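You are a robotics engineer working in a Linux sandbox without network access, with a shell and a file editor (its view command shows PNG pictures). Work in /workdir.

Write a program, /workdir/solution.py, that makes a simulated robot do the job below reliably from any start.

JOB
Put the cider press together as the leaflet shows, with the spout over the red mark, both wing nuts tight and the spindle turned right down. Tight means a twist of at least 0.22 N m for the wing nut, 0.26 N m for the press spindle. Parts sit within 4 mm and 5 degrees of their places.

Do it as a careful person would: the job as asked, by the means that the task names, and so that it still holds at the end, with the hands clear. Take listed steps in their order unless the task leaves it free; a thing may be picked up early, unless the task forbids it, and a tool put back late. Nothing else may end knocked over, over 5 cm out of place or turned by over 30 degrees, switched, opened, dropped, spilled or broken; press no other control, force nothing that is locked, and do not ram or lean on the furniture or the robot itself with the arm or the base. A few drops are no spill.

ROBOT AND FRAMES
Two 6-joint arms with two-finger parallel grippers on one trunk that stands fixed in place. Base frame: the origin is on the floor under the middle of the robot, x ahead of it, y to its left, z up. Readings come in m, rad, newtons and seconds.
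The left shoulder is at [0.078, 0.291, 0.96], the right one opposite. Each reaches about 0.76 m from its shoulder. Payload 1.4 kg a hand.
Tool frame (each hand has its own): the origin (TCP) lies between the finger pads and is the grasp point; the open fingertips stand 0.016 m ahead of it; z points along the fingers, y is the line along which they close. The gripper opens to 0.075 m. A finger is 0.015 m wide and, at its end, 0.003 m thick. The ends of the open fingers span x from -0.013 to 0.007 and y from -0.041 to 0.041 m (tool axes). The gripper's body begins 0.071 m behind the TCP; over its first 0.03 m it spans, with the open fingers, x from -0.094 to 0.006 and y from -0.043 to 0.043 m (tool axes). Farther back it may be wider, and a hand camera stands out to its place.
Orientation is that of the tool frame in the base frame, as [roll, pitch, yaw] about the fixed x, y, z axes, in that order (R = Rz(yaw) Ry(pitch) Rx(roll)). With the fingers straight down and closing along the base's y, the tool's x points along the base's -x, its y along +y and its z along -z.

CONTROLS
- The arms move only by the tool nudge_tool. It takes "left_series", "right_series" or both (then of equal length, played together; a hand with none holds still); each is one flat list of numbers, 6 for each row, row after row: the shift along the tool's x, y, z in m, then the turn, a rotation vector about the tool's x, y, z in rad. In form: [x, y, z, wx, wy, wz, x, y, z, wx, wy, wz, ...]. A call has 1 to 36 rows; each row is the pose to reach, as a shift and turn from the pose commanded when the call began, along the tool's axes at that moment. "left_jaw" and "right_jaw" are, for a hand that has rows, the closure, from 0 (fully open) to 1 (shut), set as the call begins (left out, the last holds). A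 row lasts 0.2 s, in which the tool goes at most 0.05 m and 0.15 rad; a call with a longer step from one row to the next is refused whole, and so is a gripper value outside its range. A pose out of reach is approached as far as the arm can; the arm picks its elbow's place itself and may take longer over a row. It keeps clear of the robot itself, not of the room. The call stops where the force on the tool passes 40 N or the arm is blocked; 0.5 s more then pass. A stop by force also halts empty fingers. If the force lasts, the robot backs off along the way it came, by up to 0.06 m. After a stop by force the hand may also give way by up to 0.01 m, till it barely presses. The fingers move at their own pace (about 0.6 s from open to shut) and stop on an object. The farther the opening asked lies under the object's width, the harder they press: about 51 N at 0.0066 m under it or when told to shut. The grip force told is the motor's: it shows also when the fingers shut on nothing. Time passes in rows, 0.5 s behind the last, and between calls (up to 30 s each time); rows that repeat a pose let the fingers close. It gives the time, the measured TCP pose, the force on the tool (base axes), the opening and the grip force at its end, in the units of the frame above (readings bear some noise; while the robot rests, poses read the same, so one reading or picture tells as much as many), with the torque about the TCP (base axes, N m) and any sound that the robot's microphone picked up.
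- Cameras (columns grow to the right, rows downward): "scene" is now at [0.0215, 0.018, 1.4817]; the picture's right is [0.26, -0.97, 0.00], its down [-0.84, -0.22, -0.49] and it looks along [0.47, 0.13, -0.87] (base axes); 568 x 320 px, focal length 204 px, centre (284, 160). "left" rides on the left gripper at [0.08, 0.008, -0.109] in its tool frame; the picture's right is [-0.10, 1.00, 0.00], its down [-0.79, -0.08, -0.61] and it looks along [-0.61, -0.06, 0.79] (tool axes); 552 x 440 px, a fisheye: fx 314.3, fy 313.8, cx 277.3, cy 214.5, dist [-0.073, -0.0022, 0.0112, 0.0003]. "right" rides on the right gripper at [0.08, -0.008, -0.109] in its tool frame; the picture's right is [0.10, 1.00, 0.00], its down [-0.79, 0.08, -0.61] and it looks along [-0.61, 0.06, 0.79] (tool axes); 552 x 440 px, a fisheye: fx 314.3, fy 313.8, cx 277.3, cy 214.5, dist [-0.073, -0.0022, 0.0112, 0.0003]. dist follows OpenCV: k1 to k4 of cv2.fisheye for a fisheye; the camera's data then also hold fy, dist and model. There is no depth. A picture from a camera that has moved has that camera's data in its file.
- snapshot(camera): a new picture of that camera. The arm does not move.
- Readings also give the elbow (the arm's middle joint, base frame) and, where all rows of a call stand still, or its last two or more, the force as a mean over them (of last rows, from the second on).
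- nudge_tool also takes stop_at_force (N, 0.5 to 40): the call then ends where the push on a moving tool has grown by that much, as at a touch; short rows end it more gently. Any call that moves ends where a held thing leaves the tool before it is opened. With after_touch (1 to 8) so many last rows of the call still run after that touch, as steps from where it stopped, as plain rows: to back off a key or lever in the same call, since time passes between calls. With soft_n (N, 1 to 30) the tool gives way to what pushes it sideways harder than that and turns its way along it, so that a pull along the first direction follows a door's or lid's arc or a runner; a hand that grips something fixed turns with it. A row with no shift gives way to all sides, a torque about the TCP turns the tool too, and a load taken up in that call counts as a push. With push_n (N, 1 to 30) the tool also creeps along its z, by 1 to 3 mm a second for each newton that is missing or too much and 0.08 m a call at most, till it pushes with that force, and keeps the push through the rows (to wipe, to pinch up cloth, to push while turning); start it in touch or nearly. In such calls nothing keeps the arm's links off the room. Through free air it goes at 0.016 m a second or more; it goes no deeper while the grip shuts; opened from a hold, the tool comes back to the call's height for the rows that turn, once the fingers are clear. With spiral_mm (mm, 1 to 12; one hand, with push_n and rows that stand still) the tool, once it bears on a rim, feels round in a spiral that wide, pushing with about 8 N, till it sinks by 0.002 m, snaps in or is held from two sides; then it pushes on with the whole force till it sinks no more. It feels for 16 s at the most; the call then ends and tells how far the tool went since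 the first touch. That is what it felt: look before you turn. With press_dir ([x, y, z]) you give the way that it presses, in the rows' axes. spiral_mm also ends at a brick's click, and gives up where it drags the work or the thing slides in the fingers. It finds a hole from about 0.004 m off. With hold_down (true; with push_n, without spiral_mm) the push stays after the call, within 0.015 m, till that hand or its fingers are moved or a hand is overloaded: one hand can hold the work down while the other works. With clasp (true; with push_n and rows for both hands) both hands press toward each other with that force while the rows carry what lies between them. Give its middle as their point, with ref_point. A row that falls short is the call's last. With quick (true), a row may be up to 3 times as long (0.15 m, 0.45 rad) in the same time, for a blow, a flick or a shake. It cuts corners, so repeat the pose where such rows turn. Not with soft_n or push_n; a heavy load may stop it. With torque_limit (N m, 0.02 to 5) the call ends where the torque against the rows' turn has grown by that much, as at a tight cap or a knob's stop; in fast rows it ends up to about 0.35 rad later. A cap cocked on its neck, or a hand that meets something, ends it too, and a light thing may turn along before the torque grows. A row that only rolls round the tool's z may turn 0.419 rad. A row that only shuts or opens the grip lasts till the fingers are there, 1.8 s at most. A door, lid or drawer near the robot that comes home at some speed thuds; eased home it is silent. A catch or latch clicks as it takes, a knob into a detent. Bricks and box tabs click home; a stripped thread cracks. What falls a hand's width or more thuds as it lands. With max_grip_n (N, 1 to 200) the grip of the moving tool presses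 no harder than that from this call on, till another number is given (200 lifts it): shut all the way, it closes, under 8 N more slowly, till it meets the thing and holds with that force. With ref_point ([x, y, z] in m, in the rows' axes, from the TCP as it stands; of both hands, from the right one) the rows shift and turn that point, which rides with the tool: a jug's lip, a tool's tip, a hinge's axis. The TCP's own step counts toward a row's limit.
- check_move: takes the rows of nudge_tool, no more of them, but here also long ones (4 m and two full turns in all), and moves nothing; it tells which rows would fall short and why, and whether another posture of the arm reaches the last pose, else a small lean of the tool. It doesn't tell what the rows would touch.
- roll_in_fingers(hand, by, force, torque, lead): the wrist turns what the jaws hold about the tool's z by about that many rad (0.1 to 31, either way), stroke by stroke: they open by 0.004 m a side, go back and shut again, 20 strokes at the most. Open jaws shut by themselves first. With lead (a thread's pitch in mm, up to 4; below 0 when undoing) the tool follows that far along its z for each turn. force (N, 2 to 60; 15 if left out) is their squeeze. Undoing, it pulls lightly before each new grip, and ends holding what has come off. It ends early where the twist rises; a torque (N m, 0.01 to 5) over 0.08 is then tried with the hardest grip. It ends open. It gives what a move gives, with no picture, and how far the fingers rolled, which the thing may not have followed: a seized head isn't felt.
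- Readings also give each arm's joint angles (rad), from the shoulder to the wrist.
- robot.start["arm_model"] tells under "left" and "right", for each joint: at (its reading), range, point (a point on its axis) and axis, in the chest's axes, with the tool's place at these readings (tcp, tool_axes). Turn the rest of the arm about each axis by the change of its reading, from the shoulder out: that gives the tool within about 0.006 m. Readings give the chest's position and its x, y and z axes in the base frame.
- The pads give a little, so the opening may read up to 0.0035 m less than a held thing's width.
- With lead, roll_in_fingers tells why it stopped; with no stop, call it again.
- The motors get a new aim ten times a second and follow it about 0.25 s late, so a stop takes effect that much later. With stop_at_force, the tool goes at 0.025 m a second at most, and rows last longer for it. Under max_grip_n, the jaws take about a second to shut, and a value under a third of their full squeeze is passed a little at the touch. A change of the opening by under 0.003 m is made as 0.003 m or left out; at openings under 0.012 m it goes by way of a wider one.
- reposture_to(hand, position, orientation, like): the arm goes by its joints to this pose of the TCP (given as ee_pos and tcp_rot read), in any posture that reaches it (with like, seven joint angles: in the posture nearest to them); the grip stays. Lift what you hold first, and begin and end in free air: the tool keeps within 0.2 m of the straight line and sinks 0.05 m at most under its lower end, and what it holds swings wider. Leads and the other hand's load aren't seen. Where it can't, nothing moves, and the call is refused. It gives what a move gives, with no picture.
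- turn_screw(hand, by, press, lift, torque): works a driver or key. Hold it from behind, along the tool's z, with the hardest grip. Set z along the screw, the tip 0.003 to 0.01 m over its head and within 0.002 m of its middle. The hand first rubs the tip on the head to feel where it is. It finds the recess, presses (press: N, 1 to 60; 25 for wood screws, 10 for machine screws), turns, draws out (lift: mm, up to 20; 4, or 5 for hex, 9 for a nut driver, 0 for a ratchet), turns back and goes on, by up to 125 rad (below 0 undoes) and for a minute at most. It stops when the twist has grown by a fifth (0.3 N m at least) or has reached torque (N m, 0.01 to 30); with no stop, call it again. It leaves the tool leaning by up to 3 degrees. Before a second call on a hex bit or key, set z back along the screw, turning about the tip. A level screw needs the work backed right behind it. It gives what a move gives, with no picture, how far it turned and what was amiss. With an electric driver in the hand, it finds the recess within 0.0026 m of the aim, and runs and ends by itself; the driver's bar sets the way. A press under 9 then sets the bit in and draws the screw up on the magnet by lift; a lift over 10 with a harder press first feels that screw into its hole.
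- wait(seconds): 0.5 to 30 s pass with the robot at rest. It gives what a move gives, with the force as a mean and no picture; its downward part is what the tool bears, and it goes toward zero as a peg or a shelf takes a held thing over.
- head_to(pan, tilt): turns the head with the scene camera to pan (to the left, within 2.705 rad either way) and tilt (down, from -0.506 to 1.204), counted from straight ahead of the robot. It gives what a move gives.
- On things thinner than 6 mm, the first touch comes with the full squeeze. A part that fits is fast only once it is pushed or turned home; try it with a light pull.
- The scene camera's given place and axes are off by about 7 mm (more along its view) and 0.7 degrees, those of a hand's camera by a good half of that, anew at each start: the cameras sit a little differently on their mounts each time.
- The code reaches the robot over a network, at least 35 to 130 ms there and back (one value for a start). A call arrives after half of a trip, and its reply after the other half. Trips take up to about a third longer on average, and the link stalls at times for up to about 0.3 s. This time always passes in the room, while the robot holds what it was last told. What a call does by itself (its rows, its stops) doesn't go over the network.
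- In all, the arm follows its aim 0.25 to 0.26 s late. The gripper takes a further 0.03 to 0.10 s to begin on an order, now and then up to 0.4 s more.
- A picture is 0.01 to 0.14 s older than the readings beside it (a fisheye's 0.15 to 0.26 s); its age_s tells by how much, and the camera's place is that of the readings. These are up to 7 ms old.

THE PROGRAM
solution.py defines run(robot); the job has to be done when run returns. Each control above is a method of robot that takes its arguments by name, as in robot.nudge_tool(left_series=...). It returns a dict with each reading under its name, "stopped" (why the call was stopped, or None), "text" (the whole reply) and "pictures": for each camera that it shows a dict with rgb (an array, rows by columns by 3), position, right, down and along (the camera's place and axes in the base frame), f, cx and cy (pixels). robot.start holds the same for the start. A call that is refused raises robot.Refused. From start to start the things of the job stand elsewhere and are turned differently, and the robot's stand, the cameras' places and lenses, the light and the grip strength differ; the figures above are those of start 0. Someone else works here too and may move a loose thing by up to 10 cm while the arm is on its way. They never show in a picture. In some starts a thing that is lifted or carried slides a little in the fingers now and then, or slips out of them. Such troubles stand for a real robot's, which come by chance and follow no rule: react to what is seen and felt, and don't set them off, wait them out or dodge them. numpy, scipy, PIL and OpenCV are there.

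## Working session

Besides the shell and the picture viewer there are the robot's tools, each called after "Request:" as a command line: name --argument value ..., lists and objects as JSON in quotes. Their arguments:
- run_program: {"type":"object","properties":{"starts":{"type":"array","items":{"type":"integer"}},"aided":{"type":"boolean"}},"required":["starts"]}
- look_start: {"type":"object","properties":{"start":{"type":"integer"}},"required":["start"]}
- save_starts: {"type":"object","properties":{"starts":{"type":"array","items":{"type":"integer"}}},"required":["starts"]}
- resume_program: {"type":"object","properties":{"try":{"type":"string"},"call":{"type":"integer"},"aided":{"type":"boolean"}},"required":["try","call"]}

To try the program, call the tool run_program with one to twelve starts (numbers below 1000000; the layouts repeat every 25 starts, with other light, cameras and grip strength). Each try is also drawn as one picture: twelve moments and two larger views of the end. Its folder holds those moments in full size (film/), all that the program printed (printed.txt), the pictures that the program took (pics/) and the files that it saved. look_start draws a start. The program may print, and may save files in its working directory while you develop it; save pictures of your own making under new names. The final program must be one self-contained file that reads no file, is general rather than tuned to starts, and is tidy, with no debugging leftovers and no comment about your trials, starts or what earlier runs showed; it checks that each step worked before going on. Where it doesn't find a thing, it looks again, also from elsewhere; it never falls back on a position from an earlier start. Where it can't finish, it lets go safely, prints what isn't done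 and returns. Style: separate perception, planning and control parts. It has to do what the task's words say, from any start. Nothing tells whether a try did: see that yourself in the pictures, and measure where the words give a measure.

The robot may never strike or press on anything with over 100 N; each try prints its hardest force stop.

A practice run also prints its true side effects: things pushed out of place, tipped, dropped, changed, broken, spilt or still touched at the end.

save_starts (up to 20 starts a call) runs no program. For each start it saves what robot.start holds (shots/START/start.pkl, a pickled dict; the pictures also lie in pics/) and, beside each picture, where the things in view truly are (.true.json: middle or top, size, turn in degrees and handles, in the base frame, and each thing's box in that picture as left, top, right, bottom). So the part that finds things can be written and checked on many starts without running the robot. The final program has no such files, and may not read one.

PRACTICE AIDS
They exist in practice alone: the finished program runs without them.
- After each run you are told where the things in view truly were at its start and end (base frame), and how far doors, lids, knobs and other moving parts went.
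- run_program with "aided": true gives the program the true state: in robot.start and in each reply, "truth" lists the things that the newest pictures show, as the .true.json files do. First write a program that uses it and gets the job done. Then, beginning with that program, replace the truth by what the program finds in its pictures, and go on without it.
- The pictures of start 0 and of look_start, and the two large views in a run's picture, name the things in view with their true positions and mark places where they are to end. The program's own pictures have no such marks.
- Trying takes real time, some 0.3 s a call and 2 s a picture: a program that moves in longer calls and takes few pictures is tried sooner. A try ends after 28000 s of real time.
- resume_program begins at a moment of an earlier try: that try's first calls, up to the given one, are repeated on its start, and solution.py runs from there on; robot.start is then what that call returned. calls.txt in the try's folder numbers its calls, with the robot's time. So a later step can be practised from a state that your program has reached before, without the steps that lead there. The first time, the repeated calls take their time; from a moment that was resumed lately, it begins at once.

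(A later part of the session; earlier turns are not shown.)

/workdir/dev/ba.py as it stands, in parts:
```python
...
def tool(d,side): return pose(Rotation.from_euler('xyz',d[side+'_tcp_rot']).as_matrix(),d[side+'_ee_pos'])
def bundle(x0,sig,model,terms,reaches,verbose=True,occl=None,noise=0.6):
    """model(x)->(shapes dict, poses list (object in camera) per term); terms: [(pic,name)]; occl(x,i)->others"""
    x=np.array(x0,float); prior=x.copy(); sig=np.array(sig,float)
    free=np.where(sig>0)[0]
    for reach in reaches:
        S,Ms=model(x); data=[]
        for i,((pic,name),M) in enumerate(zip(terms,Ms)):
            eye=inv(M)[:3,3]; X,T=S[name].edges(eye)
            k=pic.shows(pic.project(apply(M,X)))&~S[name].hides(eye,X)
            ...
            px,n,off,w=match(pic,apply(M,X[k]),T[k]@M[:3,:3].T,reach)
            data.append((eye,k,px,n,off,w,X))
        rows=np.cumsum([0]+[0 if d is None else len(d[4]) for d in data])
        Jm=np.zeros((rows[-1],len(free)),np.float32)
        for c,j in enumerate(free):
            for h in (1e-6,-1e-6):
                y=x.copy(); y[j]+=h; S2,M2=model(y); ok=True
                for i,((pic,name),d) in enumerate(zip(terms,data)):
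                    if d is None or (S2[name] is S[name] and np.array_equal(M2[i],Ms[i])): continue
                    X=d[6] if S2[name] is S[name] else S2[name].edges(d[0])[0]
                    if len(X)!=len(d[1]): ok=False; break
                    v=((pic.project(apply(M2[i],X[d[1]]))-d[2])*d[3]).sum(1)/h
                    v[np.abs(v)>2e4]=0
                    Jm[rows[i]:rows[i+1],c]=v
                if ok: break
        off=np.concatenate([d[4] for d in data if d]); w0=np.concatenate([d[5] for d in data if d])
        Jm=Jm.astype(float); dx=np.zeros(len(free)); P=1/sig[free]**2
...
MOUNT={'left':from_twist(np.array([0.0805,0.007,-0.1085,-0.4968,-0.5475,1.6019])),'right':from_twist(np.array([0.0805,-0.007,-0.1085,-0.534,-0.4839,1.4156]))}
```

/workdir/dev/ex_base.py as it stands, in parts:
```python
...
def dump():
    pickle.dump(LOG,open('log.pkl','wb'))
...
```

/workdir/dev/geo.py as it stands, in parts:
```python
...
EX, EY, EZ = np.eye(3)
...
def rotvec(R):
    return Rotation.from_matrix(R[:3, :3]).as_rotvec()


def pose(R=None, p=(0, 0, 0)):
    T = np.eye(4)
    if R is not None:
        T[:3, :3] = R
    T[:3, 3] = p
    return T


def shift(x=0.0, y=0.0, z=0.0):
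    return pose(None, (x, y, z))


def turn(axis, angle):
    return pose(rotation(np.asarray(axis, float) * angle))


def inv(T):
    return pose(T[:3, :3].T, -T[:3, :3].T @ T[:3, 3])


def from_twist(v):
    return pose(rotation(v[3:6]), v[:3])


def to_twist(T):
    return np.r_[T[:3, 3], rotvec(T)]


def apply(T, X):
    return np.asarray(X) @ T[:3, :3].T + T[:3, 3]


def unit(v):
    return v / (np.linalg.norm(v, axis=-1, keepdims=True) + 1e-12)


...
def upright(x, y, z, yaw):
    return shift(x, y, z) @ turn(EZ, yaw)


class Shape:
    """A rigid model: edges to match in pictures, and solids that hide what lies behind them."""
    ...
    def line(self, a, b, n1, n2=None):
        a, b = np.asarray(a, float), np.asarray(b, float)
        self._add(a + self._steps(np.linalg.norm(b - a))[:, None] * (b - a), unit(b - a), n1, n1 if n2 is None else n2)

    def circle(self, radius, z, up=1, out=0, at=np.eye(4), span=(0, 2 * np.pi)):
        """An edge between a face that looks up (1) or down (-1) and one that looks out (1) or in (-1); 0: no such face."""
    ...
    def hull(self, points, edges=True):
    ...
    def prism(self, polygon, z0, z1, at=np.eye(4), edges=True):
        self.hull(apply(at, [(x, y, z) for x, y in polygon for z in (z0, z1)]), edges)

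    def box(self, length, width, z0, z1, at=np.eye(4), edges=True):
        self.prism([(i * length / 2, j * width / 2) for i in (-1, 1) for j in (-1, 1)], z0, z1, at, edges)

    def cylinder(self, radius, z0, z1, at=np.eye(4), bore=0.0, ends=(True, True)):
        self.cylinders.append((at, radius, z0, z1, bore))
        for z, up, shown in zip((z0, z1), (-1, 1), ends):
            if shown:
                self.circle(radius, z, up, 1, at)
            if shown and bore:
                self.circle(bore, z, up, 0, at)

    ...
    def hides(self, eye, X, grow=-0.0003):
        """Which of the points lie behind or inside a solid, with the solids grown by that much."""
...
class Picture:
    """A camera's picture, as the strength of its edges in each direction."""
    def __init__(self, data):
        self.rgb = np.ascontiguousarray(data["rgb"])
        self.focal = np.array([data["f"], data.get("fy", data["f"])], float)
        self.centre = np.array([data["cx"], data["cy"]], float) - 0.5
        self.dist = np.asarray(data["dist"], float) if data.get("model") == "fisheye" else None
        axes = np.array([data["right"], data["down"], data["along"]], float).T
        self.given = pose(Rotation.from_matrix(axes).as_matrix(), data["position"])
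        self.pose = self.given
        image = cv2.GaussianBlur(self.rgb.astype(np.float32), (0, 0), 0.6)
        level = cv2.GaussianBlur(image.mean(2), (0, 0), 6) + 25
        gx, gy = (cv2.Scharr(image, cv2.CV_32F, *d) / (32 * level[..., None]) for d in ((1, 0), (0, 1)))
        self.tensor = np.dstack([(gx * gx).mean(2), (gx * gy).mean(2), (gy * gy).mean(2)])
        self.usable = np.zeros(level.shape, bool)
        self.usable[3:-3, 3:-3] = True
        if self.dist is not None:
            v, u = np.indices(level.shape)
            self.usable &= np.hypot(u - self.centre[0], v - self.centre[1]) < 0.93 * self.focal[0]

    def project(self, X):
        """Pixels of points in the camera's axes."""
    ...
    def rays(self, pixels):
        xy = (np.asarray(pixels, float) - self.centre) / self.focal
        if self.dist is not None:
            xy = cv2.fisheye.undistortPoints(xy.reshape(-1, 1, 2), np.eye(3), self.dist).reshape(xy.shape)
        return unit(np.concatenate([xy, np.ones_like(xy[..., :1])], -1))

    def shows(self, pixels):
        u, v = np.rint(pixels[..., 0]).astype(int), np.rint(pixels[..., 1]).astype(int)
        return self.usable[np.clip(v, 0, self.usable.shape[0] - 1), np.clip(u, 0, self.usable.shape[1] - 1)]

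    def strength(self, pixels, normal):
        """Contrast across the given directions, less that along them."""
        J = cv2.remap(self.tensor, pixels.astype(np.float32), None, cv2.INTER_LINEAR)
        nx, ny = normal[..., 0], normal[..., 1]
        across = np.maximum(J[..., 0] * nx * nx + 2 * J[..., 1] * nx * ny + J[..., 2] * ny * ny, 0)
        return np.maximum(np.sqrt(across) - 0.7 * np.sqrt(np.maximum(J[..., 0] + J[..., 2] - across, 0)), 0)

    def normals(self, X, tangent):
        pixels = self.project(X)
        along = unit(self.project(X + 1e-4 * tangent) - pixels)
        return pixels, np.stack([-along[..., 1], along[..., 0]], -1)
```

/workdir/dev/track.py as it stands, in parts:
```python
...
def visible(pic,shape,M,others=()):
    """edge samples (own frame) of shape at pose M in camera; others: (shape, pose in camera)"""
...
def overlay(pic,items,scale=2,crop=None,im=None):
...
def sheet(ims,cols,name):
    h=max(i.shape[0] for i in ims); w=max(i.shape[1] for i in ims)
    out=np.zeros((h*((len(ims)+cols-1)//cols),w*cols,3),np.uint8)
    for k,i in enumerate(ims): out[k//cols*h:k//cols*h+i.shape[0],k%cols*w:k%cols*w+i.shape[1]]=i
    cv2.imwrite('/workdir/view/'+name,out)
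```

View /workdir/view/a.png

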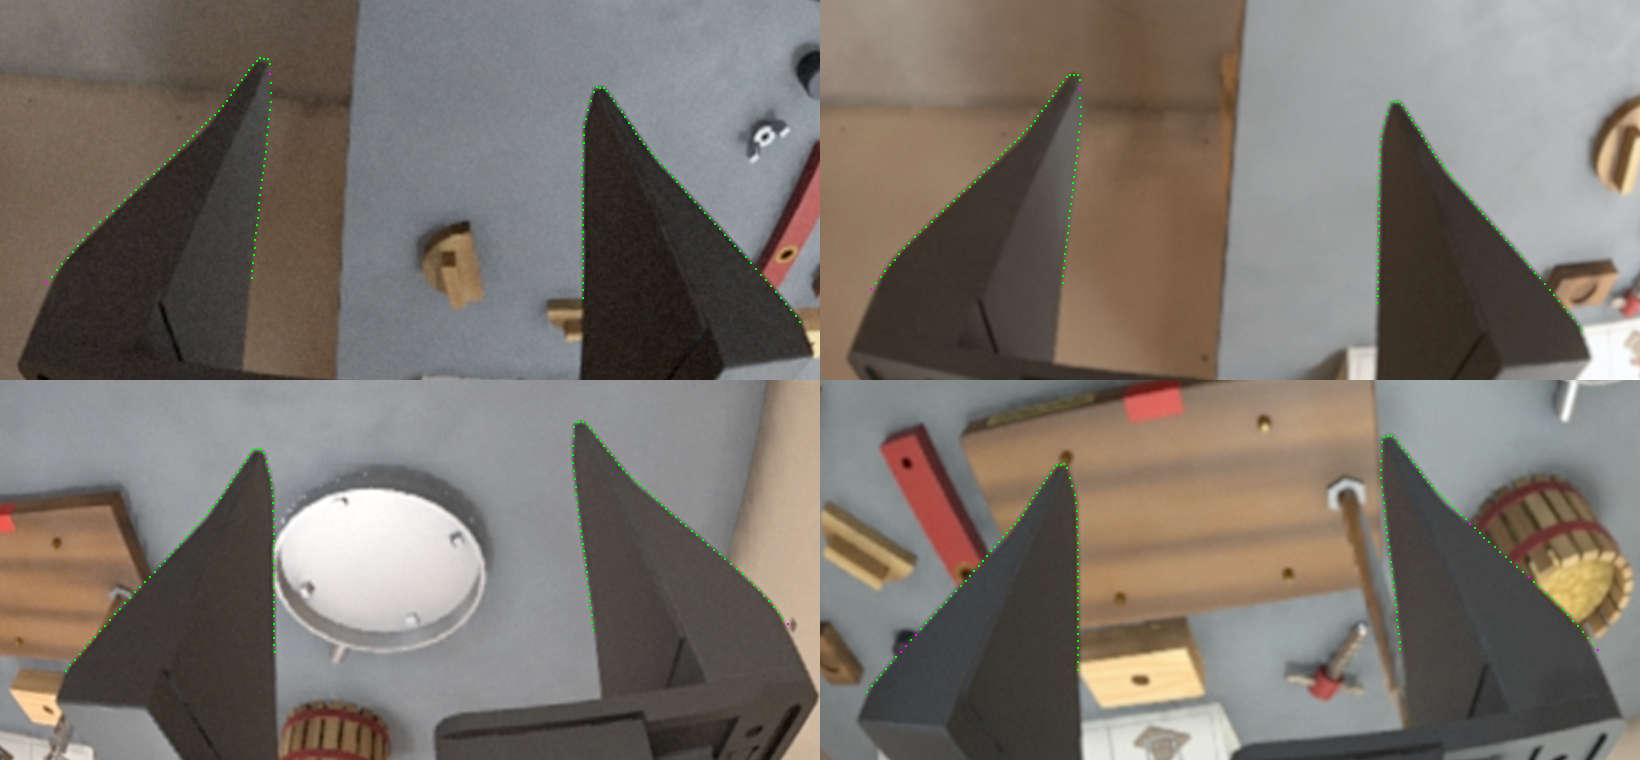

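```bash
cd /workdir
cat > dev/parts.py <<'E'
from geo import *
from functools import lru_cache
DIM=dict(
 frame=dict(L=0.25,W=0.176,h=0.018,rx=0.105,rr=0.007,sh=0.176,tr=0.004,top=0.208,hx=0.0125,hh=0.006,px=0.059,py=0.059,pr=0.003,ph=0.008,mw=0.028,md=0.016),
 pan=dict(R=0.078,r=0.075,h=0.024,fl=0.003,sr=0.006,sz=0.009,sl=0.110,lr=0.062,lw=0.008,ll=0.006,lh=0.011),
 basket=dict(R=0.054,r=0.047,h=0.09,hr=0.056,a0=0.014,a1=0.022,b0=0.06,b1=0.068,pulp=0.074,sw=0.0135,ph=0.0),
 board=dict(R=0.0455,g=0.0005,h=0.012,rl=0.06,rw=0.012,ry=0.021,top=0.032),
 block=dict(L=0.044,W=0.072,h=0.022,r=0.0165,fl=0.018),
 pad=dict(r=0.015,h=0.02,r2=0.0135,top=0.022),
 beam=dict(L=0.24,W=0.032,h=0.018,hx=0.105,hr=0.005,br=0.011,bi=0.007),
 nut=dict(r=0.009,h=0.009,ri=0.004,t=0.004,x0=0.007,x1=0.013,x2=0.02,z2=0.013,top=0.02),
 spindle=dict(sr=0.006,h0=0.056,hr=0.013,h1=0.080,r2=0.011,top=0.082,bz=0.069,br=0.0045,bl=0.038),
 rest=dict(L=0.09,W=0.06,h=0.034,r=0.007))
def frame(L,W,h,rx,rr,sh,tr,top,hx,hh,px,py,pr,ph,mw,md):
    S=Shape(0.004); S.box(L,W,0,h)
    S.spacing=0.002
    for s in (-1,1):
        at=shift(s*rx)
        S.prism([(hx*np.cos(a),hx*np.sin(a)) for a in np.arange(6)*np.pi/3],h,h+hh,at)
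        S.cylinder(tr,sh,top,at,ends=(False,True))
        S.cylinder(rr,h+hh,sh,at,ends=(False,True))
        for t in (-1,1): S.cylinder(pr,h,h+ph,shift(s*px,t*py),ends=(False,True))
        S.line((s*mw/2,-W/2,h),(s*mw/2,md-W/2,h),EZ)
    S.line((-mw/2,md-W/2,h),(mw/2,md-W/2,h),EZ)
    return S
def pan(R,r,h,fl,sr,sz,sl,lr,lw,ll,lh):
    S=Shape(0.004); S.cylinder(R,0,h,bore=r); S.cylinder(r,0,fl,ends=(False,False)); S.circle(r,fl,0,-1)
    S.spacing=0.0015
    S.cylinder(sr,R,sl,shift(z=sz)@turn(EX,np.pi/2),ends=(False,True))
    for a in np.pi/4+np.arange(4)*np.pi/2: S.box(ll,lw,fl,lh,turn(EZ,a)@shift(lr))
    return S
def basket(R,r,h,hr,a0,a1,b0,b1,pulp,sw,ph):
    S=Shape(0.003); S.cylinder(R,0,h,bore=r); S.cylinder(r,0,pulp,ends=(False,False)); S.circle(r,pulp,0,-1)
    for z0,z1 in((a0,a1),(b0,b1)): S.cylinder(hr,z0,z1,bore=R)
    return S
def board(R,g,h,rl,rw,ry,top):
    S=Shape(0.002); a0=np.arcsin(g/R); x=R*np.cos(a0)
    S.prism([(R*np.cos(a),R*np.sin(a)) for a in np.linspace(a0,np.pi-a0,13)],0,h,edges=False)
    for z,up in((0,-1),(h,1)):
        S.circle(R,z,up,1,span=(a0,np.pi-a0)); S.line((-x,g,z),(x,g,z),up*EZ,-EY)
    for s in(-1,1): S.line((s*x,g,0),(s*x,g,h),s*EX,-EY)
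    S.box(rl,rw,h,top,shift(0,ry))
    return S
def block(L,W,h,r,fl):
    S=Shape(0.002); S.box(L,W,0,h); S.circle(r,h); return S
def pad(r,h,r2,top):
    S=Shape(0.0015); S.cylinder(r,0,h); S.cylinder(r2,h,top,ends=(False,False)); S.cylinders.pop(); S.circle(r2,top); return S
def beam(L,W,h,hx,hr,br,bi):
    S=Shape(0.004); S.box(L,W,0,h); S.spacing=0.0015
    for s in(-1,1): S.circle(hr,h,at=shift(s*hx))
    S.circle(br,h); S.circle(bi,h); return S
def nut(r,h,ri,t,x0,x1,x2,z2,top):
    S=Shape(0.001); S.cylinder(r,0,h); S.circle(ri,h)
    for s in(-1,1): S.prism([(s*x0,0.002),(s*r,0.002),(s*x2,z2),(s*x2,top),(s*x1,top),(s*x0,h)],-t/2,t/2,turn(EX,np.pi/2))
    return S
def spindle(sr,h0,hr,h1,r2,top,bz,br,bl):
    S=Shape(0.0015); S.cylinder(sr,0,h0,ends=(True,False)); S.cylinder(hr,h0,h1); S.circle(r2,top)
    for s in(-1,1): S.cylinder(br,hr,bl,shift(z=bz)@turn(EY,s*np.pi/2),ends=(False,True))
    return S
def rest(L,W,h,r):
    S=Shape(0.003); S.box(L,W,0,h); S.circle(r,h); return S
@lru_cache(200)
def make(name,vals): return globals()[name](*vals)
FAR=[(-0.0314,-0.018),(-0.0139,0.008),(-0.0052,0.016),(0.0053,0.016)]
OUT={-1:[0.0066,0.0128,0.0215,0.0252],1:[0.0070,0.0133,0.0220,0.0268]}
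def finger_outline(side,eye):
    S=Shape(0.0015)
    for kind in (-1,1):
        sg=kind if side=='right' else -kind
        pts=[(x,0,z) for x,z in FAR]+[(0.0053,0.0027,0.016)]+[(0.0032,y,z) for y,z in zip(OUT[kind],(0,-0.02,-0.04,-0.052))]
        pts=(np.array(pts)+[0,0.0375,0])*[1,sg,1]
        for a,b in zip(pts,pts[1:]): S.line(a,b,unit(eye-a))
    return S
def gripper(w):
    S=Shape(0.01)
    for sg in(-1,1):
        for pts in ([(-0.0052,0,0.016),(0.0053,0,0.016),(-0.0052,0.003,0.016),(0.0053,0.003,0.016),(-0.0139,0,0.008),(-0.02,0,0),(0.005,0,0),(0.004,0.007,0),(-0.02,0.005,0)],
                    [(-0.02,0,0),(0.005,0,0),(0.004,0.007,0),(-0.02,0.005,0),(-0.07,0,-0.065),(0.006,0,-0.065),(0.004,0.023,-0.04),(0.004,0.029,-0.065),(-0.07,0.027,-0.065)]):
            S.hull((np.array(pts)+[0,w/2,0])*[1,sg,1],edges=False)
    S.box(0.1,0.13,-0.2,-0.055,shift(-0.044),edges=False)
    return S
def mask_gripper(pic,mount,w,grow=0.0015):
    v,u=np.mgrid[0:440:2,0:552:2]; d=pic.rays(np.stack([u,v],-1).reshape(-1,2)+0.5)
    m=gripper(w).hides(mount[:3,3],apply(mount,0.5*d),grow).reshape(u.shape)
    pic.usable&=~cv2.resize(m.astype(np.uint8),(552,440),interpolation=cv2.INTER_NEAREST).astype(bool)
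E
cat > dev/b1.py <<'E'
import sys; sys.path.insert(0,'/workdir/dev')
from ba import *
from parts import *
import json,os
NAMES={'press frame':'frame','juice pan':'pan','basket of apple pulp':'basket','half-round board':'board','press block':'block','thrust pad':'pad','cross beam':'beam','wing nut':'nut','press spindle':'spindle','spindle rest':'rest'}
def true_pose(t):
    n=NAMES[t['name']]; T=upright(*t['centre'],np.radians(t['yaw']))@shift(z=-t['size'][2]/2)
    if n=='pan': T=T@shift(0,0.016)
    if n=='board': T=T@shift(0,-0.023)
    return n,T
def fit_mount(pics,side):
    S=finger_outline(side,MOUNT[side][:3,3]); X,T=S.samples[:,0],S.samples[:,1]
    g=np.arange(-0.008,0.0081,0.0008); G=np.stack(np.meshgrid(g,g,2*g[::2]),-1).reshape(-1,3)
    M=inv(MOUNT[side]); Xc=apply(M,X); px,n=pics[0].normals(Xc,T@M[:3,:3].T); P=pics[0].project(Xc[None]-G[:,None]); sc=0
    for pic in pics[:4]:
        e=pic.strength(P,n[None]); sc=sc+(e/(e+0.03)).mean(1)
    o=np.r_[G[sc.argmax()],0,0,0]
    x,sd=bundle(np.zeros(6),[0.004]*3+[0.001]*3,lambda x:({'f':S},[inv(MOUNT[side]@from_twist(o+x))]*len(pics)),[(p,'f') for p in pics],[3,2,2],verbose=False)
    return MOUNT[side]@from_twist(o+x)
def coarse(pic,C,items,span=0.13,step=0.008):
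    Xs,Ts=[],[]
    for S,T in items:
        M=inv(C)@T; X,t=visible(pic,S,M); Xs.append(apply(M,X)); Ts.append(t@M[:3,:3].T)
    X,t=np.vstack(Xs),np.vstack(Ts)
    if len(X)<20: return C,0
    k=max(1,len(X)//250); X,t=X[::k],t[::k]
    px,n=pic.normals(X,t); g=np.arange(-span,span+1e-6,step)
    G=np.stack(np.meshgrid(g,g,np.arange(-0.09,0.091,0.02)),-1).reshape(-1,3)
    R=Rotation.from_rotvec(G).as_matrix()
    blurred=pic.tensor; pic.tensor=cv2.GaussianBlur(blurred,(0,0),1.5)
    P=pic.project(np.einsum('nj,gji->gni',X,R).astype(np.float32)); e=pic.strength(P,n[None])*pic.shows(P); pic.tensor=blurred
    sc=(e/(e+0.03)).mean(1); b=sc.argmax()
    return C@pose(R[b]),sc[b]
if __name__=='__main__':
    L=pickle.load(open('/workdir/runs/005_start1/log.pkl','rb'))+pickle.load(open('/workdir/runs/006_start1/log.pkl','rb'))
    things={}
    for _,_,d in L:
        for t in d.get('truth',[]):
            if t['name'] in NAMES and t['tilt']==0: things[tuple(t['centre'])]=true_pose(t)
    things=list(things.values()); print([n for n,_ in things])
    pics=[Picture(d['pictures'][c]) for _,c,d in L]
    mounts={s:fit_mount([p for p,l in zip(pics,L) if l[1]==s][::3],s) for s in MOUNT}
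    for s in MOUNT: print(s,to_twist(inv(MOUNT[s])@mounts[s]))
    S={n:make(n,tuple(DIM[n].values())) for n in DIM}; Cs=[]
    for p,(tag,c,d) in zip(pics,L):
        mask_gripper(p,mounts[c],0.075)
        C0=tool(d['read'],c)@mounts[c]
        C,sc=coarse(p,C0,[(S[n],T) for n,T in things]); 
        terms=[(p,n) for n,T in things]
        x,sd=bundle(np.zeros(6),[0.01]*3+[0.05]*3,lambda x:(S,[inv(C@from_twist(x))@T for n,T in things]),terms,[10,8,6,4,3,2],verbose=False)
        C=C@from_twist(x); Cs.append(C)
        E=C@inv(mounts[c]); R=tool(d['read'],c)
        print(len(Cs)-1,tag,c,round(float(sc),2),np.round(1000*(E[:3,3]-R[:3,3]),1),np.round(np.degrees(rotvec(E@inv(R))),2),np.round(1000*sd[:3],1))
    pickle.dump((things,mounts,Cs),open('/workdir/dev/b1.pkl','wb'))
    sheet([overlay(pics[i],[(S[n],inv(Cs[i])@T) for n,T in things],1.5,(0,0,552,300)) for i in (5,14,27,41)],2,'a.png')
E
time python3 dev/b1.py
```

```text
['frame', 'pan', 'basket', 'board', 'board', 'block', 'pad', 'beam', 'nut', 'nut', 'rest']
left [ 0.0005  0.0053 -0.006   0.0004  0.0015  0.0044]
right [-0.0026 -0.0002 -0.0056  0.0009 -0.0002 -0.0012]
0 nut right 0.61 [-0.8 -0.3  1.9] [-1.13 -0.11 -1.67] [0.4 0.4 0.4]
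1 nut right 0.59 [-1.  -3.7  3. ] [-1.87 -0.18 -2.14] [1.6 2.  1.3]
2 nut right 0.64 [-3.7 -4.8  0.5] [-0.81  0.73 -1.81] [0.2 0.3 0.6]
3 board right 0.48 [-0.8 -2.8  0.6] [-1.64 -1.22 -1.72] [0.3 1.1 0.4]
4 board right 0.62 [-0.4 -0.  -0.2] [-1.8  -1.23 -1.99] [0.3 0.4 0.2]
5 board right 0.52 [ 4.1 -1.2 -1.3] [-2.56  0.15 -1.5 ] [0.4 0.5 0.2]
6 block right 0.61 [-0.8 -0.6  0.6] [-1.49 -0.34 -1.65] [0.3 0.3 0.2]
7 pad right 0.53 [-1.6 -1.   1.3] [-1.56 -0.55 -1.86] [0.3 0.2 0.2]
8 block right 0.55 [ 2.1 -0.8 -0.4] [-1.72 -0.8  -1.25] [0.3 0.3 0.2]
9 beam right 0.53 [-0.1 -1.  -1.5] [-1.35 -0.3  -1.81] [0.2 0.3 0.2]
10 beam right 0.45 [ 0.8 -1.  -1.8] [-1.42 -0.38 -2.3 ] [0.2 0.3 0.2]
11 spindle right 0.52 [ 0.5 -1.3 -1.3] [-0.96 -0.31 -2.4 ] [0.2 0.3 0.1]
12 spindle right 0.53 [-2.4 -3.  -1.1] [-1.68  0.12 -1.84] [0.2 0.2 0.1]
13 frame right 0.57 [ 1.3 -0.1  0.3] [-1.46 -0.65 -1.72] [0.3 0.4 0.2]
14 pan left 0.53 [ 0.9 -3.   1.1] [-1.9   0.62  3.92] [0.3 0.5 0.2]
15 pan left 0.51 [-2.  -2.1  0.6] [-1.7   0.11  4.05] [0.4 0.4 0.3]
16 pan left 0.49 [ 3.5 -5.3  0.4] [-1.83  0.49  3.54] [0.3 0.5 0.2]
17 basket left 0.61 [-0.8 -2.3  0.9] [-1.57  0.36  3.63] [0.6 0.5 0.3]
18 basket left 0.51 [-0.7 -1.7 -4.7] [-3.   -0.09  3.09] [0.4 0.4 0.3]
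19 frame left 0.55 [-7.7  0.7  1. ] [-0.77 -0.34  3.72] [0.3 0.5 0.2]
20 frame left 0.54 [-3.8  1.5  1.5] [-0.73  0.08  3.41] [0.3 0.5 0.2]
21 rod left 0.55 [-7.2  2.8 -3.9] [-2.34 -0.82  3.02] [0.5 0.8 0.3]
22 spindle right 0.57 [-2.3 -3.6 -2.2] [-0.35  0.69 -2.25] [0.4 0.4 0.5]
23 spindle right 0.54 [-2.8 -7.6  1.7] [-1.9  -0.01 -2.62] [0.9 0.6 1.5]
24 spindle right 0.75 [-2.8  0.  -0.4] [-0.56  0.47 -1.7 ] [1.3 1.9 1.3]
25 rod right 0.55 [-2.2 -3.1 -3.5] [-0.66 -0.15 -1.82] [0.3 0.5 0.2]
26 rod right 0.59 [-2.3 -6.  -5.5] [-0.27 -0.91 -1.87] [0.2 0.7 0.3]
27 rod right 0.57 [-2.1 -4.3 -5.4] [-0.38 -0.15 -1.71] [0.2 0.5 0.3]
28 cal right 0.54 [-1.9 -6.5 -5.7] [-0.45 -0.34 -2.14] [0.5 0.4 0.3]
29 cal right 0.63 [-0.2  0.8 -1.1] [-0.73  0.3  -2.04] [0.8 1.  0.6]
30 cal right 0.58 [-7.4 -7.1 -7.6] [-0.05 -1.03 -1.65] [0.3 0.7 0.4]
31 cal right 0.58 [-2.2 -2.5 -3.2] [-1.35 -0.49 -1.8 ] [0.5 0.7 0.2]
32 cal right 0.65 [-1.7  1.9 -1.9] [-0.74  1.28 -2.09] [1.7 1.4 0.9]
33 cal right 0.57 [-2.9 -2.3 -3. ] [-1.34 -0.3  -1.99] [0.5 0.6 0.3]
34 cal right 0.57 [-2.2  0.7 -3.1] [-1.63 -1.   -2.08] [0.5 0.5 0.2]
35 cal right 0.6 [-2.8 -2.6 -3.1] [-0.74 -0.02 -1.77] [0.4 0.8 0.3]
36 cal right 0.56 [-5.4 -6.  -3.2] [-1.14 -0.56 -1.99] [0.6 0.8 0.5]
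37 cal right 0.55 [-1.3 -3.2  0.5] [-0.9  -0.67 -2.03] [0.6 0.7 0.4]
38 basket left 0.56 [-2.8 -1.1 -1. ] [-1.93  1.46  3.09] [0.5 0.6 0.3]
39 basket left 0.54 [ 1.7 -2.3 -0.1] [-1.42  1.37 -2.14] [1.5 0.9 0.3]
40 basket left 0.54 [-3.6  0.9 -1.6] [-1.98  1.57  3.59] [0.3 0.5 0.3]
41 frame left 0.55 [-6.6  0.7  2.1] [-0.25  0.65  3.75] [0.3 0.4 0.2]
42 frame left 0.57 [-4.2  1.2 -0.8] [-0.41  0.67  4.32] [0.2 0.2 0.2]
43 frame left 0.52 [-4.2  3.3 -4.3] [-1.82  1.99  4.03] [0.4 0.4 0.3]
44 rod left 0.56 [-5.2  2.3  1.3] [-1.37  0.33  3.53] [0.2 0.4 0.2]
45 cal left 0.54 [-5.2 -2.2 -0.3] [1.06 1.4  3.92] [0.3 0.6 0.2]
46 cal left 0.59 [-2.5  1.8  2.7] [-1.17  1.04  3.38] [0.7 1.3 0.5]
47 cal left 0.59 [-4.7  9.8 -2.7] [-1.74  0.44  3.24] [0.7 0.5 0.4]
48 cal left 0.57 [-5.3  2.2 -0.1] [-1.99  1.73  3.44] [0.4 0.6 0.3]
49 cal left 0.59 [-4.6  5.2 -5.9] [-0.99  2.37  2.88] [0.4 0.6 0.3]
50 cal left 0.61 [-1.6  7.7 -5.6] [-0.98  2.41  3.09] [0.4 0.7 0.3]
51 cal left 0.55 [-7.2 -0.6  1.4] [-0.73  0.29  3.42] [0.4 0.5 0.2]
52 cal left 0.56 [-4.1  2.8  0.9] [-1.8   1.63  3.5 ] [0.5 0.7 0.3]
53 cal left 0.61 [-1.2  6.2 -6.6] [-1.42  1.71  3.01] [0.5 0.8 0.4]
54 cal left 0.57 [-7.4  2.8 -0.8] [-0.28  1.51  3.39] [0.3 0.5 0.2]
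55 cal left 0.55 [-5.7  1.3  1.8] [-1.71  1.18  3.64] [0.3 0.7 0.3]
56 cal left 0.56 [-9.7  4.1 -0.5] [0.32 0.02 3.89] [0.4 0.5 0.2]
57 cal left 0.55 [-1.   0.3 -1.7] [-2.11  0.56  3.08] [1.  2.5 1.7]
58 cal left 0.54 [-4.   2.5  2.6] [-0.69  2.02  3.78] [0.6 0.5 0.2]
real	0m48.616s
user	0m51.701s
sys	0m6.430s
```

View /workdir/view/a.png

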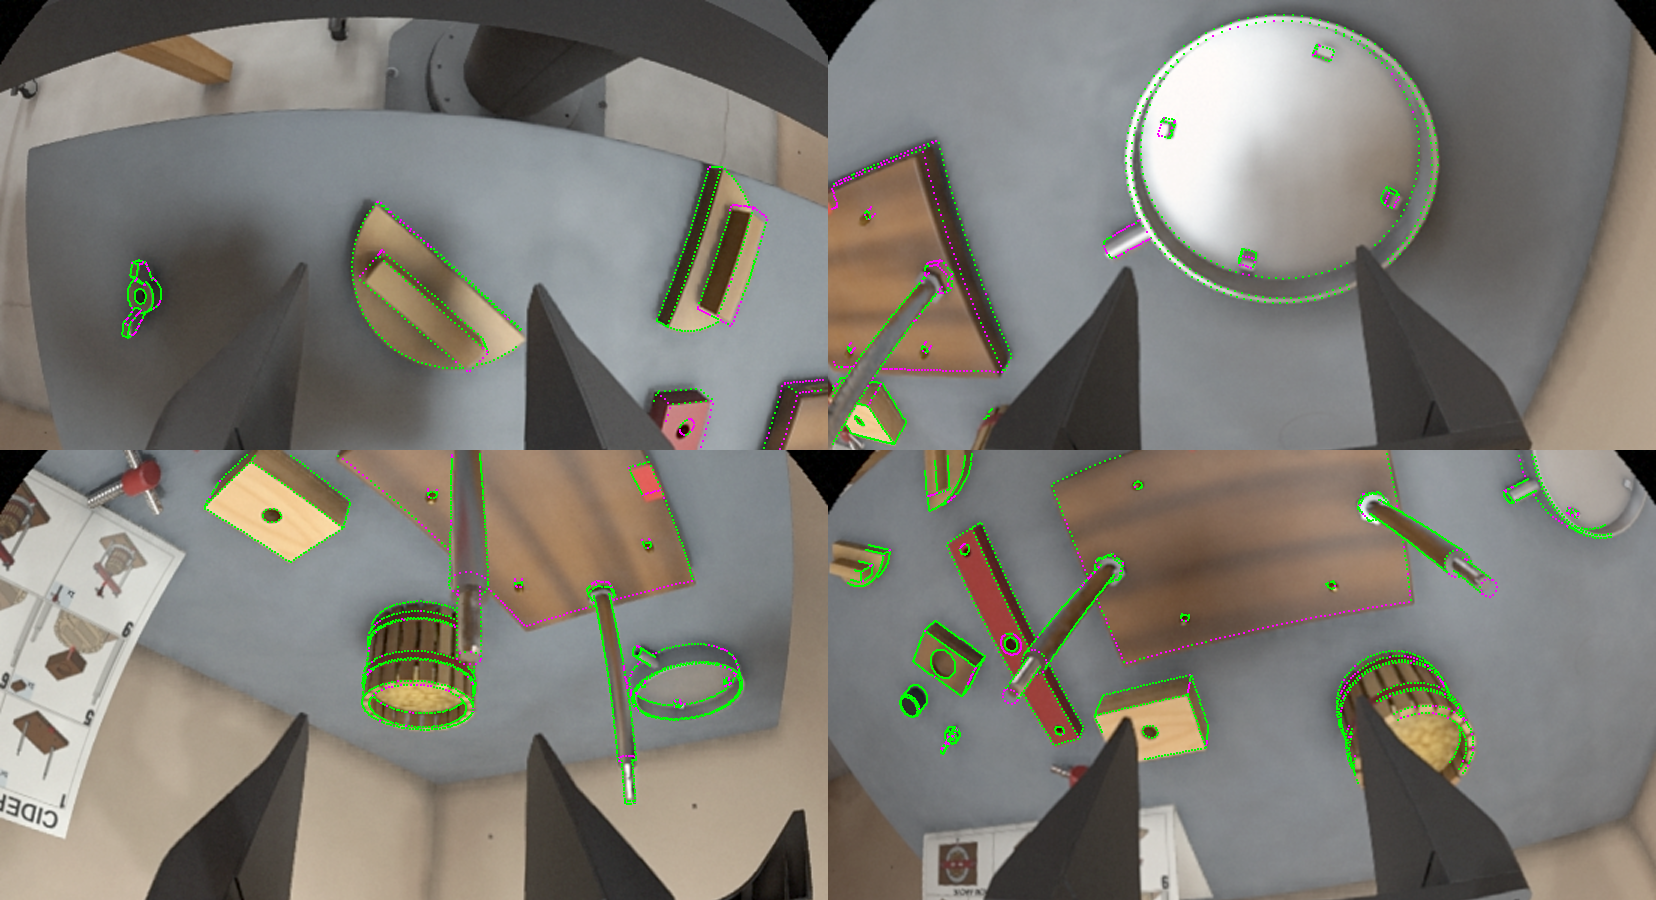

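```bash
cd /workdir; python3 - <<'E'
s=open('dev/ba.py').read()
s=s.replace("if d is None or (S2[name] is S[name] and np.array_equal(M2[i],Ms[i])): continue","if d is None or (j not in lens and S2[name] is S[name] and np.array_equal(M2[i],Ms[i])): continue")
s=s.replace("occl=None,noise=0.6)","occl=None,noise=0.6,lens=())")
open('dev/ba.py','w').write(s)
E
cat > dev/b2.py <<'E'
import sys; sys.path.insert(0,'/workdir/dev')
from b1 import *
L=pickle.load(open('/workdir/runs/005_start1/log.pkl','rb'))+pickle.load(open('/workdir/runs/006_start1/log.pkl','rb'))
things,mounts,Cs=pickle.load(open('/workdir/dev/b1.pkl','rb'))
pics=[Picture(d['pictures'][c]) for _,c,d in L]
for p,l in zip(pics,L): mask_gripper(p,mounts[l[1]],0.075)
DIM['frame'].update(h=0.016); DIM['pan'].update(lr=0.061,sz=0.008)
FIX={'frame':'L W top','pan':'R h sl','basket':'hr h ph sw','board':'R top','block':'L W h fl','pad':'r top','beam':'L W h','nut':'r x2 top','spindle':' '.join(DIM['spindle']),'rest':'L W h'}
keys=[(n,k) for n in DIM for k in DIM[n]]; nd=len(keys); nt=len(things)
x0=np.r_[[DIM[n][k] for n,k in keys],np.zeros(3*nt),np.zeros(8),np.zeros(6*len(pics))]
sig=np.r_[[0.0002 if k in FIX[n].split() else 0.004 for n,k in keys],np.tile([0.0004,0.0004,0.006],nt),[0.02,2,2,0.01]*2,np.tile([0.01]*3+[0.05]*3,len(pics))]
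for i,(n,k) in enumerate(keys):
    if n=='spindle' or (n,k) in(('basket','ph'),('basket','sw'),('block','fl')): sig[i]=0
S0={n:make(n,tuple(DIM[n].values())) for n in DIM}
terms=[];idx=[]
for i,p in enumerate(pics):
    for j,(n,T) in enumerate(things):
        M=inv(Cs[i])@T
        if np.linalg.norm(M[:3,3])<0.48 and len(visible(p,S0[n],M)[0])>15: terms.append((p,n)); idx.append((i,j))
print(len(terms))
o=nd+3*nt; cache={}
F0=pics[0].focal.copy(); C0=pics[0].centre.copy(); D0=pics[0].dist.copy()
def tw(key,base,v):
    k=(key,v.tobytes())
    if k not in cache: cache[k]=base@from_twist(v)
    return cache[k]
def model(x):
    S={n:make(n,tuple(x[i] for i,(m,k) in enumerate(keys) if m==n)) for n in DIM}
    Ts=[tw(('t',j),T,np.r_[x[nd+3*j:nd+3*j+2],0,0,0,x[nd+3*j+2]]) for j,(n,T) in enumerate(things)]
    Ci=[inv(tw(('c',i),C,x[o+8+6*i:o+14+6*i])) for i,C in enumerate(Cs)]
    for p,l in zip(pics,L):
        v=x[o:o+4] if l[1]=='left' else x[o+4:o+8]
        p.focal=F0*(1+v[0]); p.centre=C0+v[1:3]; p.dist=D0+[v[3],0,0,0]
    return S,[Ci[i]@Ts[j] for i,j in idx]
def occl(x,k,S,Ms):
    return [(S[terms[m][1]],Ms[m]) for m in range(len(terms)) if m!=k and idx[m][0]==idx[k][0] and terms[m][1] in('frame','basket','rest')]
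x,sd=bundle(x0,sig,model,terms,[6,4,3,3,2,2,1.5],occl=occl,lens=range(o,o+8))
for n in DIM: print(n,{k:float(round(x[i],4)) for i,(m,k) in enumerate(keys) if m==n})
print(x[nd:o].reshape(-1,3)); print('lens',x[o:o+8],sd[o:o+8])
S,Ms=model(x)
Cs2=[C@from_twist(x[o+8+6*i:o+14+6*i]) for i,C in enumerate(Cs)]
things2=[(n,T@from_twist(np.r_[x[nd+3*j:nd+3*j+2],0,0,0,x[nd+3*j+2]])) for j,(n,T) in enumerate(things)]
pickle.dump((things2,mounts,Cs2,sd[o+8:].reshape(-1,6),{n:{k:x[i] for i,(m,k) in enumerate(keys) if m==n} for n in DIM},x[o:o+8]),open('/workdir/dev/b2.pkl','wb'))
sheet([overlay(pics[i],[(S[n],inv(Cs2[i])@T) for n,T in things2],1.5,(0,0,552,270)) for i in (16,39,27,42)],2,'a.png')
E
time python3 dev/b2.py
```

```text
209
reach 6 n 58502 inl 0.59 rms 0.446
reach 4 n 58025 inl 0.749 rms 0.321
reach 3 n 58020 inl 0.78 rms 0.266
reach 3 n 57955 inl 0.783 rms 0.265
reach 2 n 57829 inl 0.786 rms 0.235
reach 2 n 57791 inl 0.784 rms 0.235
reach 1.5 n 57789 inl 0.784 rms 0.233
frame {'L': 0.2498, 'W': 0.1754, 'h': 0.0249, 'rx': 0.1025, 'rr': 0.0067, 'sh': 0.1824, 'tr': 0.0039, 'top': 0.2079, 'hx': 0.0118, 'hh': 0.0007, 'px': 0.0593, 'py': 0.0592, 'pr': 0.0039, 'ph': 0.0014, 'mw': 0.0318, 'md': 0.0151}
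pan {'R': 0.0778, 'r': 0.0747, 'h': 0.024, 'fl': 0.0041, 'sr': 0.0036, 'sz': 0.0115, 'sl': 0.11, 'lr': 0.0613, 'lw': 0.008, 'll': 0.0071, 'lh': 0.009}
basket {'R': 0.0545, 'r': 0.0473, 'h': 0.0896, 'hr': 0.0561, 'a0': 0.0127, 'a1': 0.0217, 'b0': 0.0591, 'b1': 0.068, 'pulp': 0.07, 'sw': 0.0135, 'ph': 0.0}
board {'R': 0.0452, 'g': 0.0012, 'h': 0.0136, 'rl': 0.0556, 'rw': 0.0115, 'ry': 0.0202, 'top': 0.0317}
block {'L': 0.0438, 'W': 0.0718, 'h': 0.0216, 'r': 0.0163, 'fl': 0.018}
pad {'r': 0.0148, 'h': 0.0196, 'r2': 0.0129, 'top': 0.0219}
beam {'L': 0.24, 'W': 0.0317, 'h': 0.0176, 'hx': 0.1021, 'hr': 0.0045, 'br': 0.0117, 'bi': 0.0071}
nut {'r': 0.0089, 'h': 0.0098, 'ri': 0.0041, 't': 0.0049, 'x0': 0.0063, 'x1': 0.012, 'x2': 0.0199, 'z2': 0.0113, 'top': 0.0198}
spindle {'sr': 0.006, 'h0': 0.056, 'hr': 0.013, 'h1': 0.08, 'r2': 0.011, 'top': 0.082, 'bz': 0.069, 'br': 0.0045, 'bl': 0.038}
rest {'L': 0.0902, 'W': 0.0602, 'h': 0.0338, 'r': 0.0074}
[[-0.0008  0.0003 -0.0008]
 [ 0.      0.0009  0.0012]
 [ 0.      0.0004 -0.    ]
 [-0.0002 -0.0007  0.0068]
 [ 0.0002  0.0002  0.0004]
 [ 0.0001  0.0002 -0.0035]
 [-0.0001  0.0006 -0.    ]
 [ 0.0006  0.0001  0.0043]
 [-0.0003  0.      0.0021]
 [ 0.0002 -0.0003 -0.0011]
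 [ 0.0005  0.0004 -0.0001]]
lens [ 0.0014  0.4481  1.0231 -0.0009  0.0014  0.7053  0.2197 -0.0013] [0.001  0.3594 0.3303 0.0005 0.0011 0.3828 0.3643 0.0006]
real	0m34.016s
user	0m44.500s
sys	0m3.476s
```

View /workdir/view/a.png

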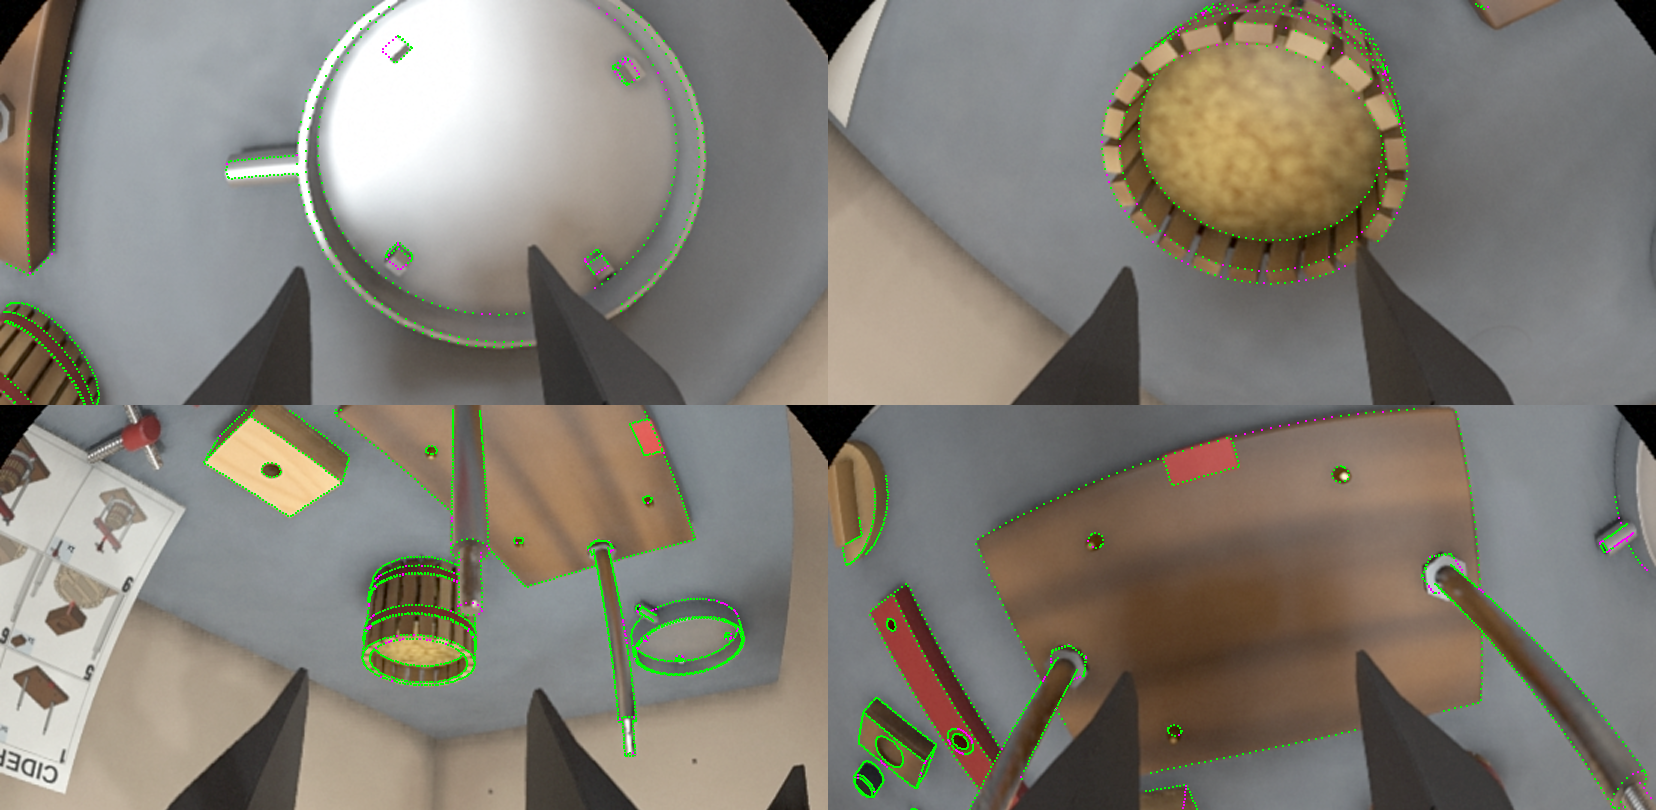

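```bash
cd /workdir; sed -i 's/np.array(\[data\["cx"\], data\["cy"\]\], float) - 0.5/np.array([data["cx"], data["cy"]], float)/' dev/geo.py
python3 - <<'E'
import re
s=open('dev/parts.py').read()
new='''DIM=dict(
 frame=dict(L=0.25,W=0.176,h=0.025,rx=0.102,rr=0.007,sh=0.182,tr=0.004,top=0.205,hx=0.0125,hh=0.005,px=0.0592,py=0.0592,pr=0.003,ph=0.008,mw=0.032,md=0.015),
 pan=dict(R=0.078,r=0.075,h=0.024,fl=0.004,sr=0.006,sz=0.009,sl=0.110,lr=0.0613,lw=0.008,ll=0.007,lh=0.011),
 basket=dict(R=0.0545,r=0.0475,h=0.09,hr=0.056,a0=0.013,a1=0.022,b0=0.059,b1=0.068,pulp=0.070,sw=0.0135,ph=0.0),
 board=dict(R=0.0455,g=0.001,h=0.014,rl=0.056,rw=0.012,ry=0.020,top=0.032),
 block=dict(L=0.044,W=0.072,h=0.022,r=0.0163,fl=0.018),
 pad=dict(r=0.015,h=0.02,r2=0.013,top=0.022),
 beam=dict(L=0.24,W=0.032,h=0.018,hx=0.102,hr=0.0047,br=0.012,bi=0.007),
 nut=dict(r=0.009,h=0.010,ri=0.004,t=0.005,x0=0.006,x1=0.012,x2=0.02,z2=0.0113,top=0.02),
'''
s=re.sub(r"DIM=dict\(\n.*?(?= spindle=)",new,s,flags=re.S)
open('dev/parts.py','w').write(s)
s=open('dev/b2.py').read()
s=s.replace("DIM['frame'].update(h=0.016); DIM['pan'].update(lr=0.061,sz=0.008)\n","").replace("'frame':'L W top'","'frame':'L W'")
s=s.replace("things,mounts,Cs=pickle.load(open('/workdir/dev/b1.pkl','rb'))","things,mounts,_=pickle.load(open('/workdir/dev/b1.pkl','rb')); Cs=pickle.load(open('/workdir/dev/b2.pkl','rb'))[2]")
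s=s.replace("[6,4,3,3,2,2,1.5]","[3,2,2,2,1.5]").replace("[0.02,2,2,0.01]*2","[0,0,0,0]*2")
s=s.replace("for p,l in zip(pics,L): mask_gripper","mounts={s:fit_mount([p for p,l in zip(pics,L) if l[1]==s][::3],s) for s in MOUNT}\nfor p,l in zip(pics,L): mask_gripper")
s=s[:s.index("sheet([")]+'''
def zoom(i,T,P,r=0.02,ov=False):
    p=pics[i]; c=apply(inv(Cs2[i])@T,P); u=p.project(c); h=r/np.linalg.norm(c)*314; sc=130/h
    im=overlay(p,[(S[n],inv(Cs2[i])@T) for n,T in things2] if ov else [],sc)
    return cv2.getRectSubPix(im,(260,260),tuple((u+0.5)*sc-0.5))
F=things2[0][1]; P=things2[1][1]; N=things2[8][1]
v=[(26,F,(0.102,0,0.195)),(27,F,(0.102,0,0.195)),(41,F,(-0.102,0,0.195)),(42,F,(-0.059,-0.059,0.03)),(15,P,(-0.043,-0.043,0.008)),(16,P,(0,-0.095,0.008))]
sheet([zoom(*a) for a in v]+[zoom(*a,ov=True) for a in v],6,'a.png')
'''
open('dev/b2.py','w').write(s)
E
python3 dev/b2.py | grep -v '^ \['
```

```text
210
reach 3 n 58035 inl 0.698 rms 0.266
reach 2 n 58182 inl 0.776 rms 0.236
reach 2 n 58041 inl 0.777 rms 0.236
reach 2 n 58052 inl 0.778 rms 0.236
reach 1.5 n 57840 inl 0.779 rms 0.234
frame {'L': 0.2498, 'W': 0.1754, 'h': 0.0249, 'rx': 0.1025, 'rr': 0.0067, 'sh': 0.1822, 'tr': 0.004, 'top': 0.2066, 'hx': 0.0122, 'hh': 0.005, 'px': 0.0592, 'py': 0.0592, 'pr': 0.0042, 'ph': 0.0044, 'mw': 0.0319, 'md': 0.0152}
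pan {'R': 0.0778, 'r': 0.0747, 'h': 0.024, 'fl': 0.0042, 'sr': 0.0063, 'sz': 0.0085, 'sl': 0.11, 'lr': 0.0614, 'lw': 0.008, 'll': 0.0072, 'lh': 0.0112}
basket {'R': 0.0545, 'r': 0.0473, 'h': 0.0896, 'hr': 0.0561, 'a0': 0.0127, 'a1': 0.0217, 'b0': 0.059, 'b1': 0.068, 'pulp': 0.07, 'sw': 0.0135, 'ph': 0.0}
board {'R': 0.0452, 'g': 0.0012, 'h': 0.0136, 'rl': 0.0557, 'rw': 0.0115, 'ry': 0.0202, 'top': 0.0317}
block {'L': 0.0438, 'W': 0.0718, 'h': 0.0216, 'r': 0.0163, 'fl': 0.018}
pad {'r': 0.0148, 'h': 0.0196, 'r2': 0.0129, 'top': 0.0219}
beam {'L': 0.24, 'W': 0.0317, 'h': 0.0176, 'hx': 0.1021, 'hr': 0.0045, 'br': 0.0117, 'bi': 0.0072}
nut {'r': 0.0089, 'h': 0.0098, 'ri': 0.0041, 't': 0.0049, 'x0': 0.0062, 'x1': 0.012, 'x2': 0.0199, 'z2': 0.0112, 'top': 0.0198}
spindle {'sr': 0.006, 'h0': 0.056, 'hr': 0.013, 'h1': 0.08, 'r2': 0.011, 'top': 0.082, 'bz': 0.069, 'br': 0.0045, 'bl': 0.038}
rest {'L': 0.0902, 'W': 0.0603, 'h': 0.0338, 'r': 0.0074}
[[-0.0007  0.0003 -0.0005]
lens [0. 0. 0. 0. 0. 0. 0. 0.] [0. 0. 0. 0. 0. 0. 0. 0.]
```

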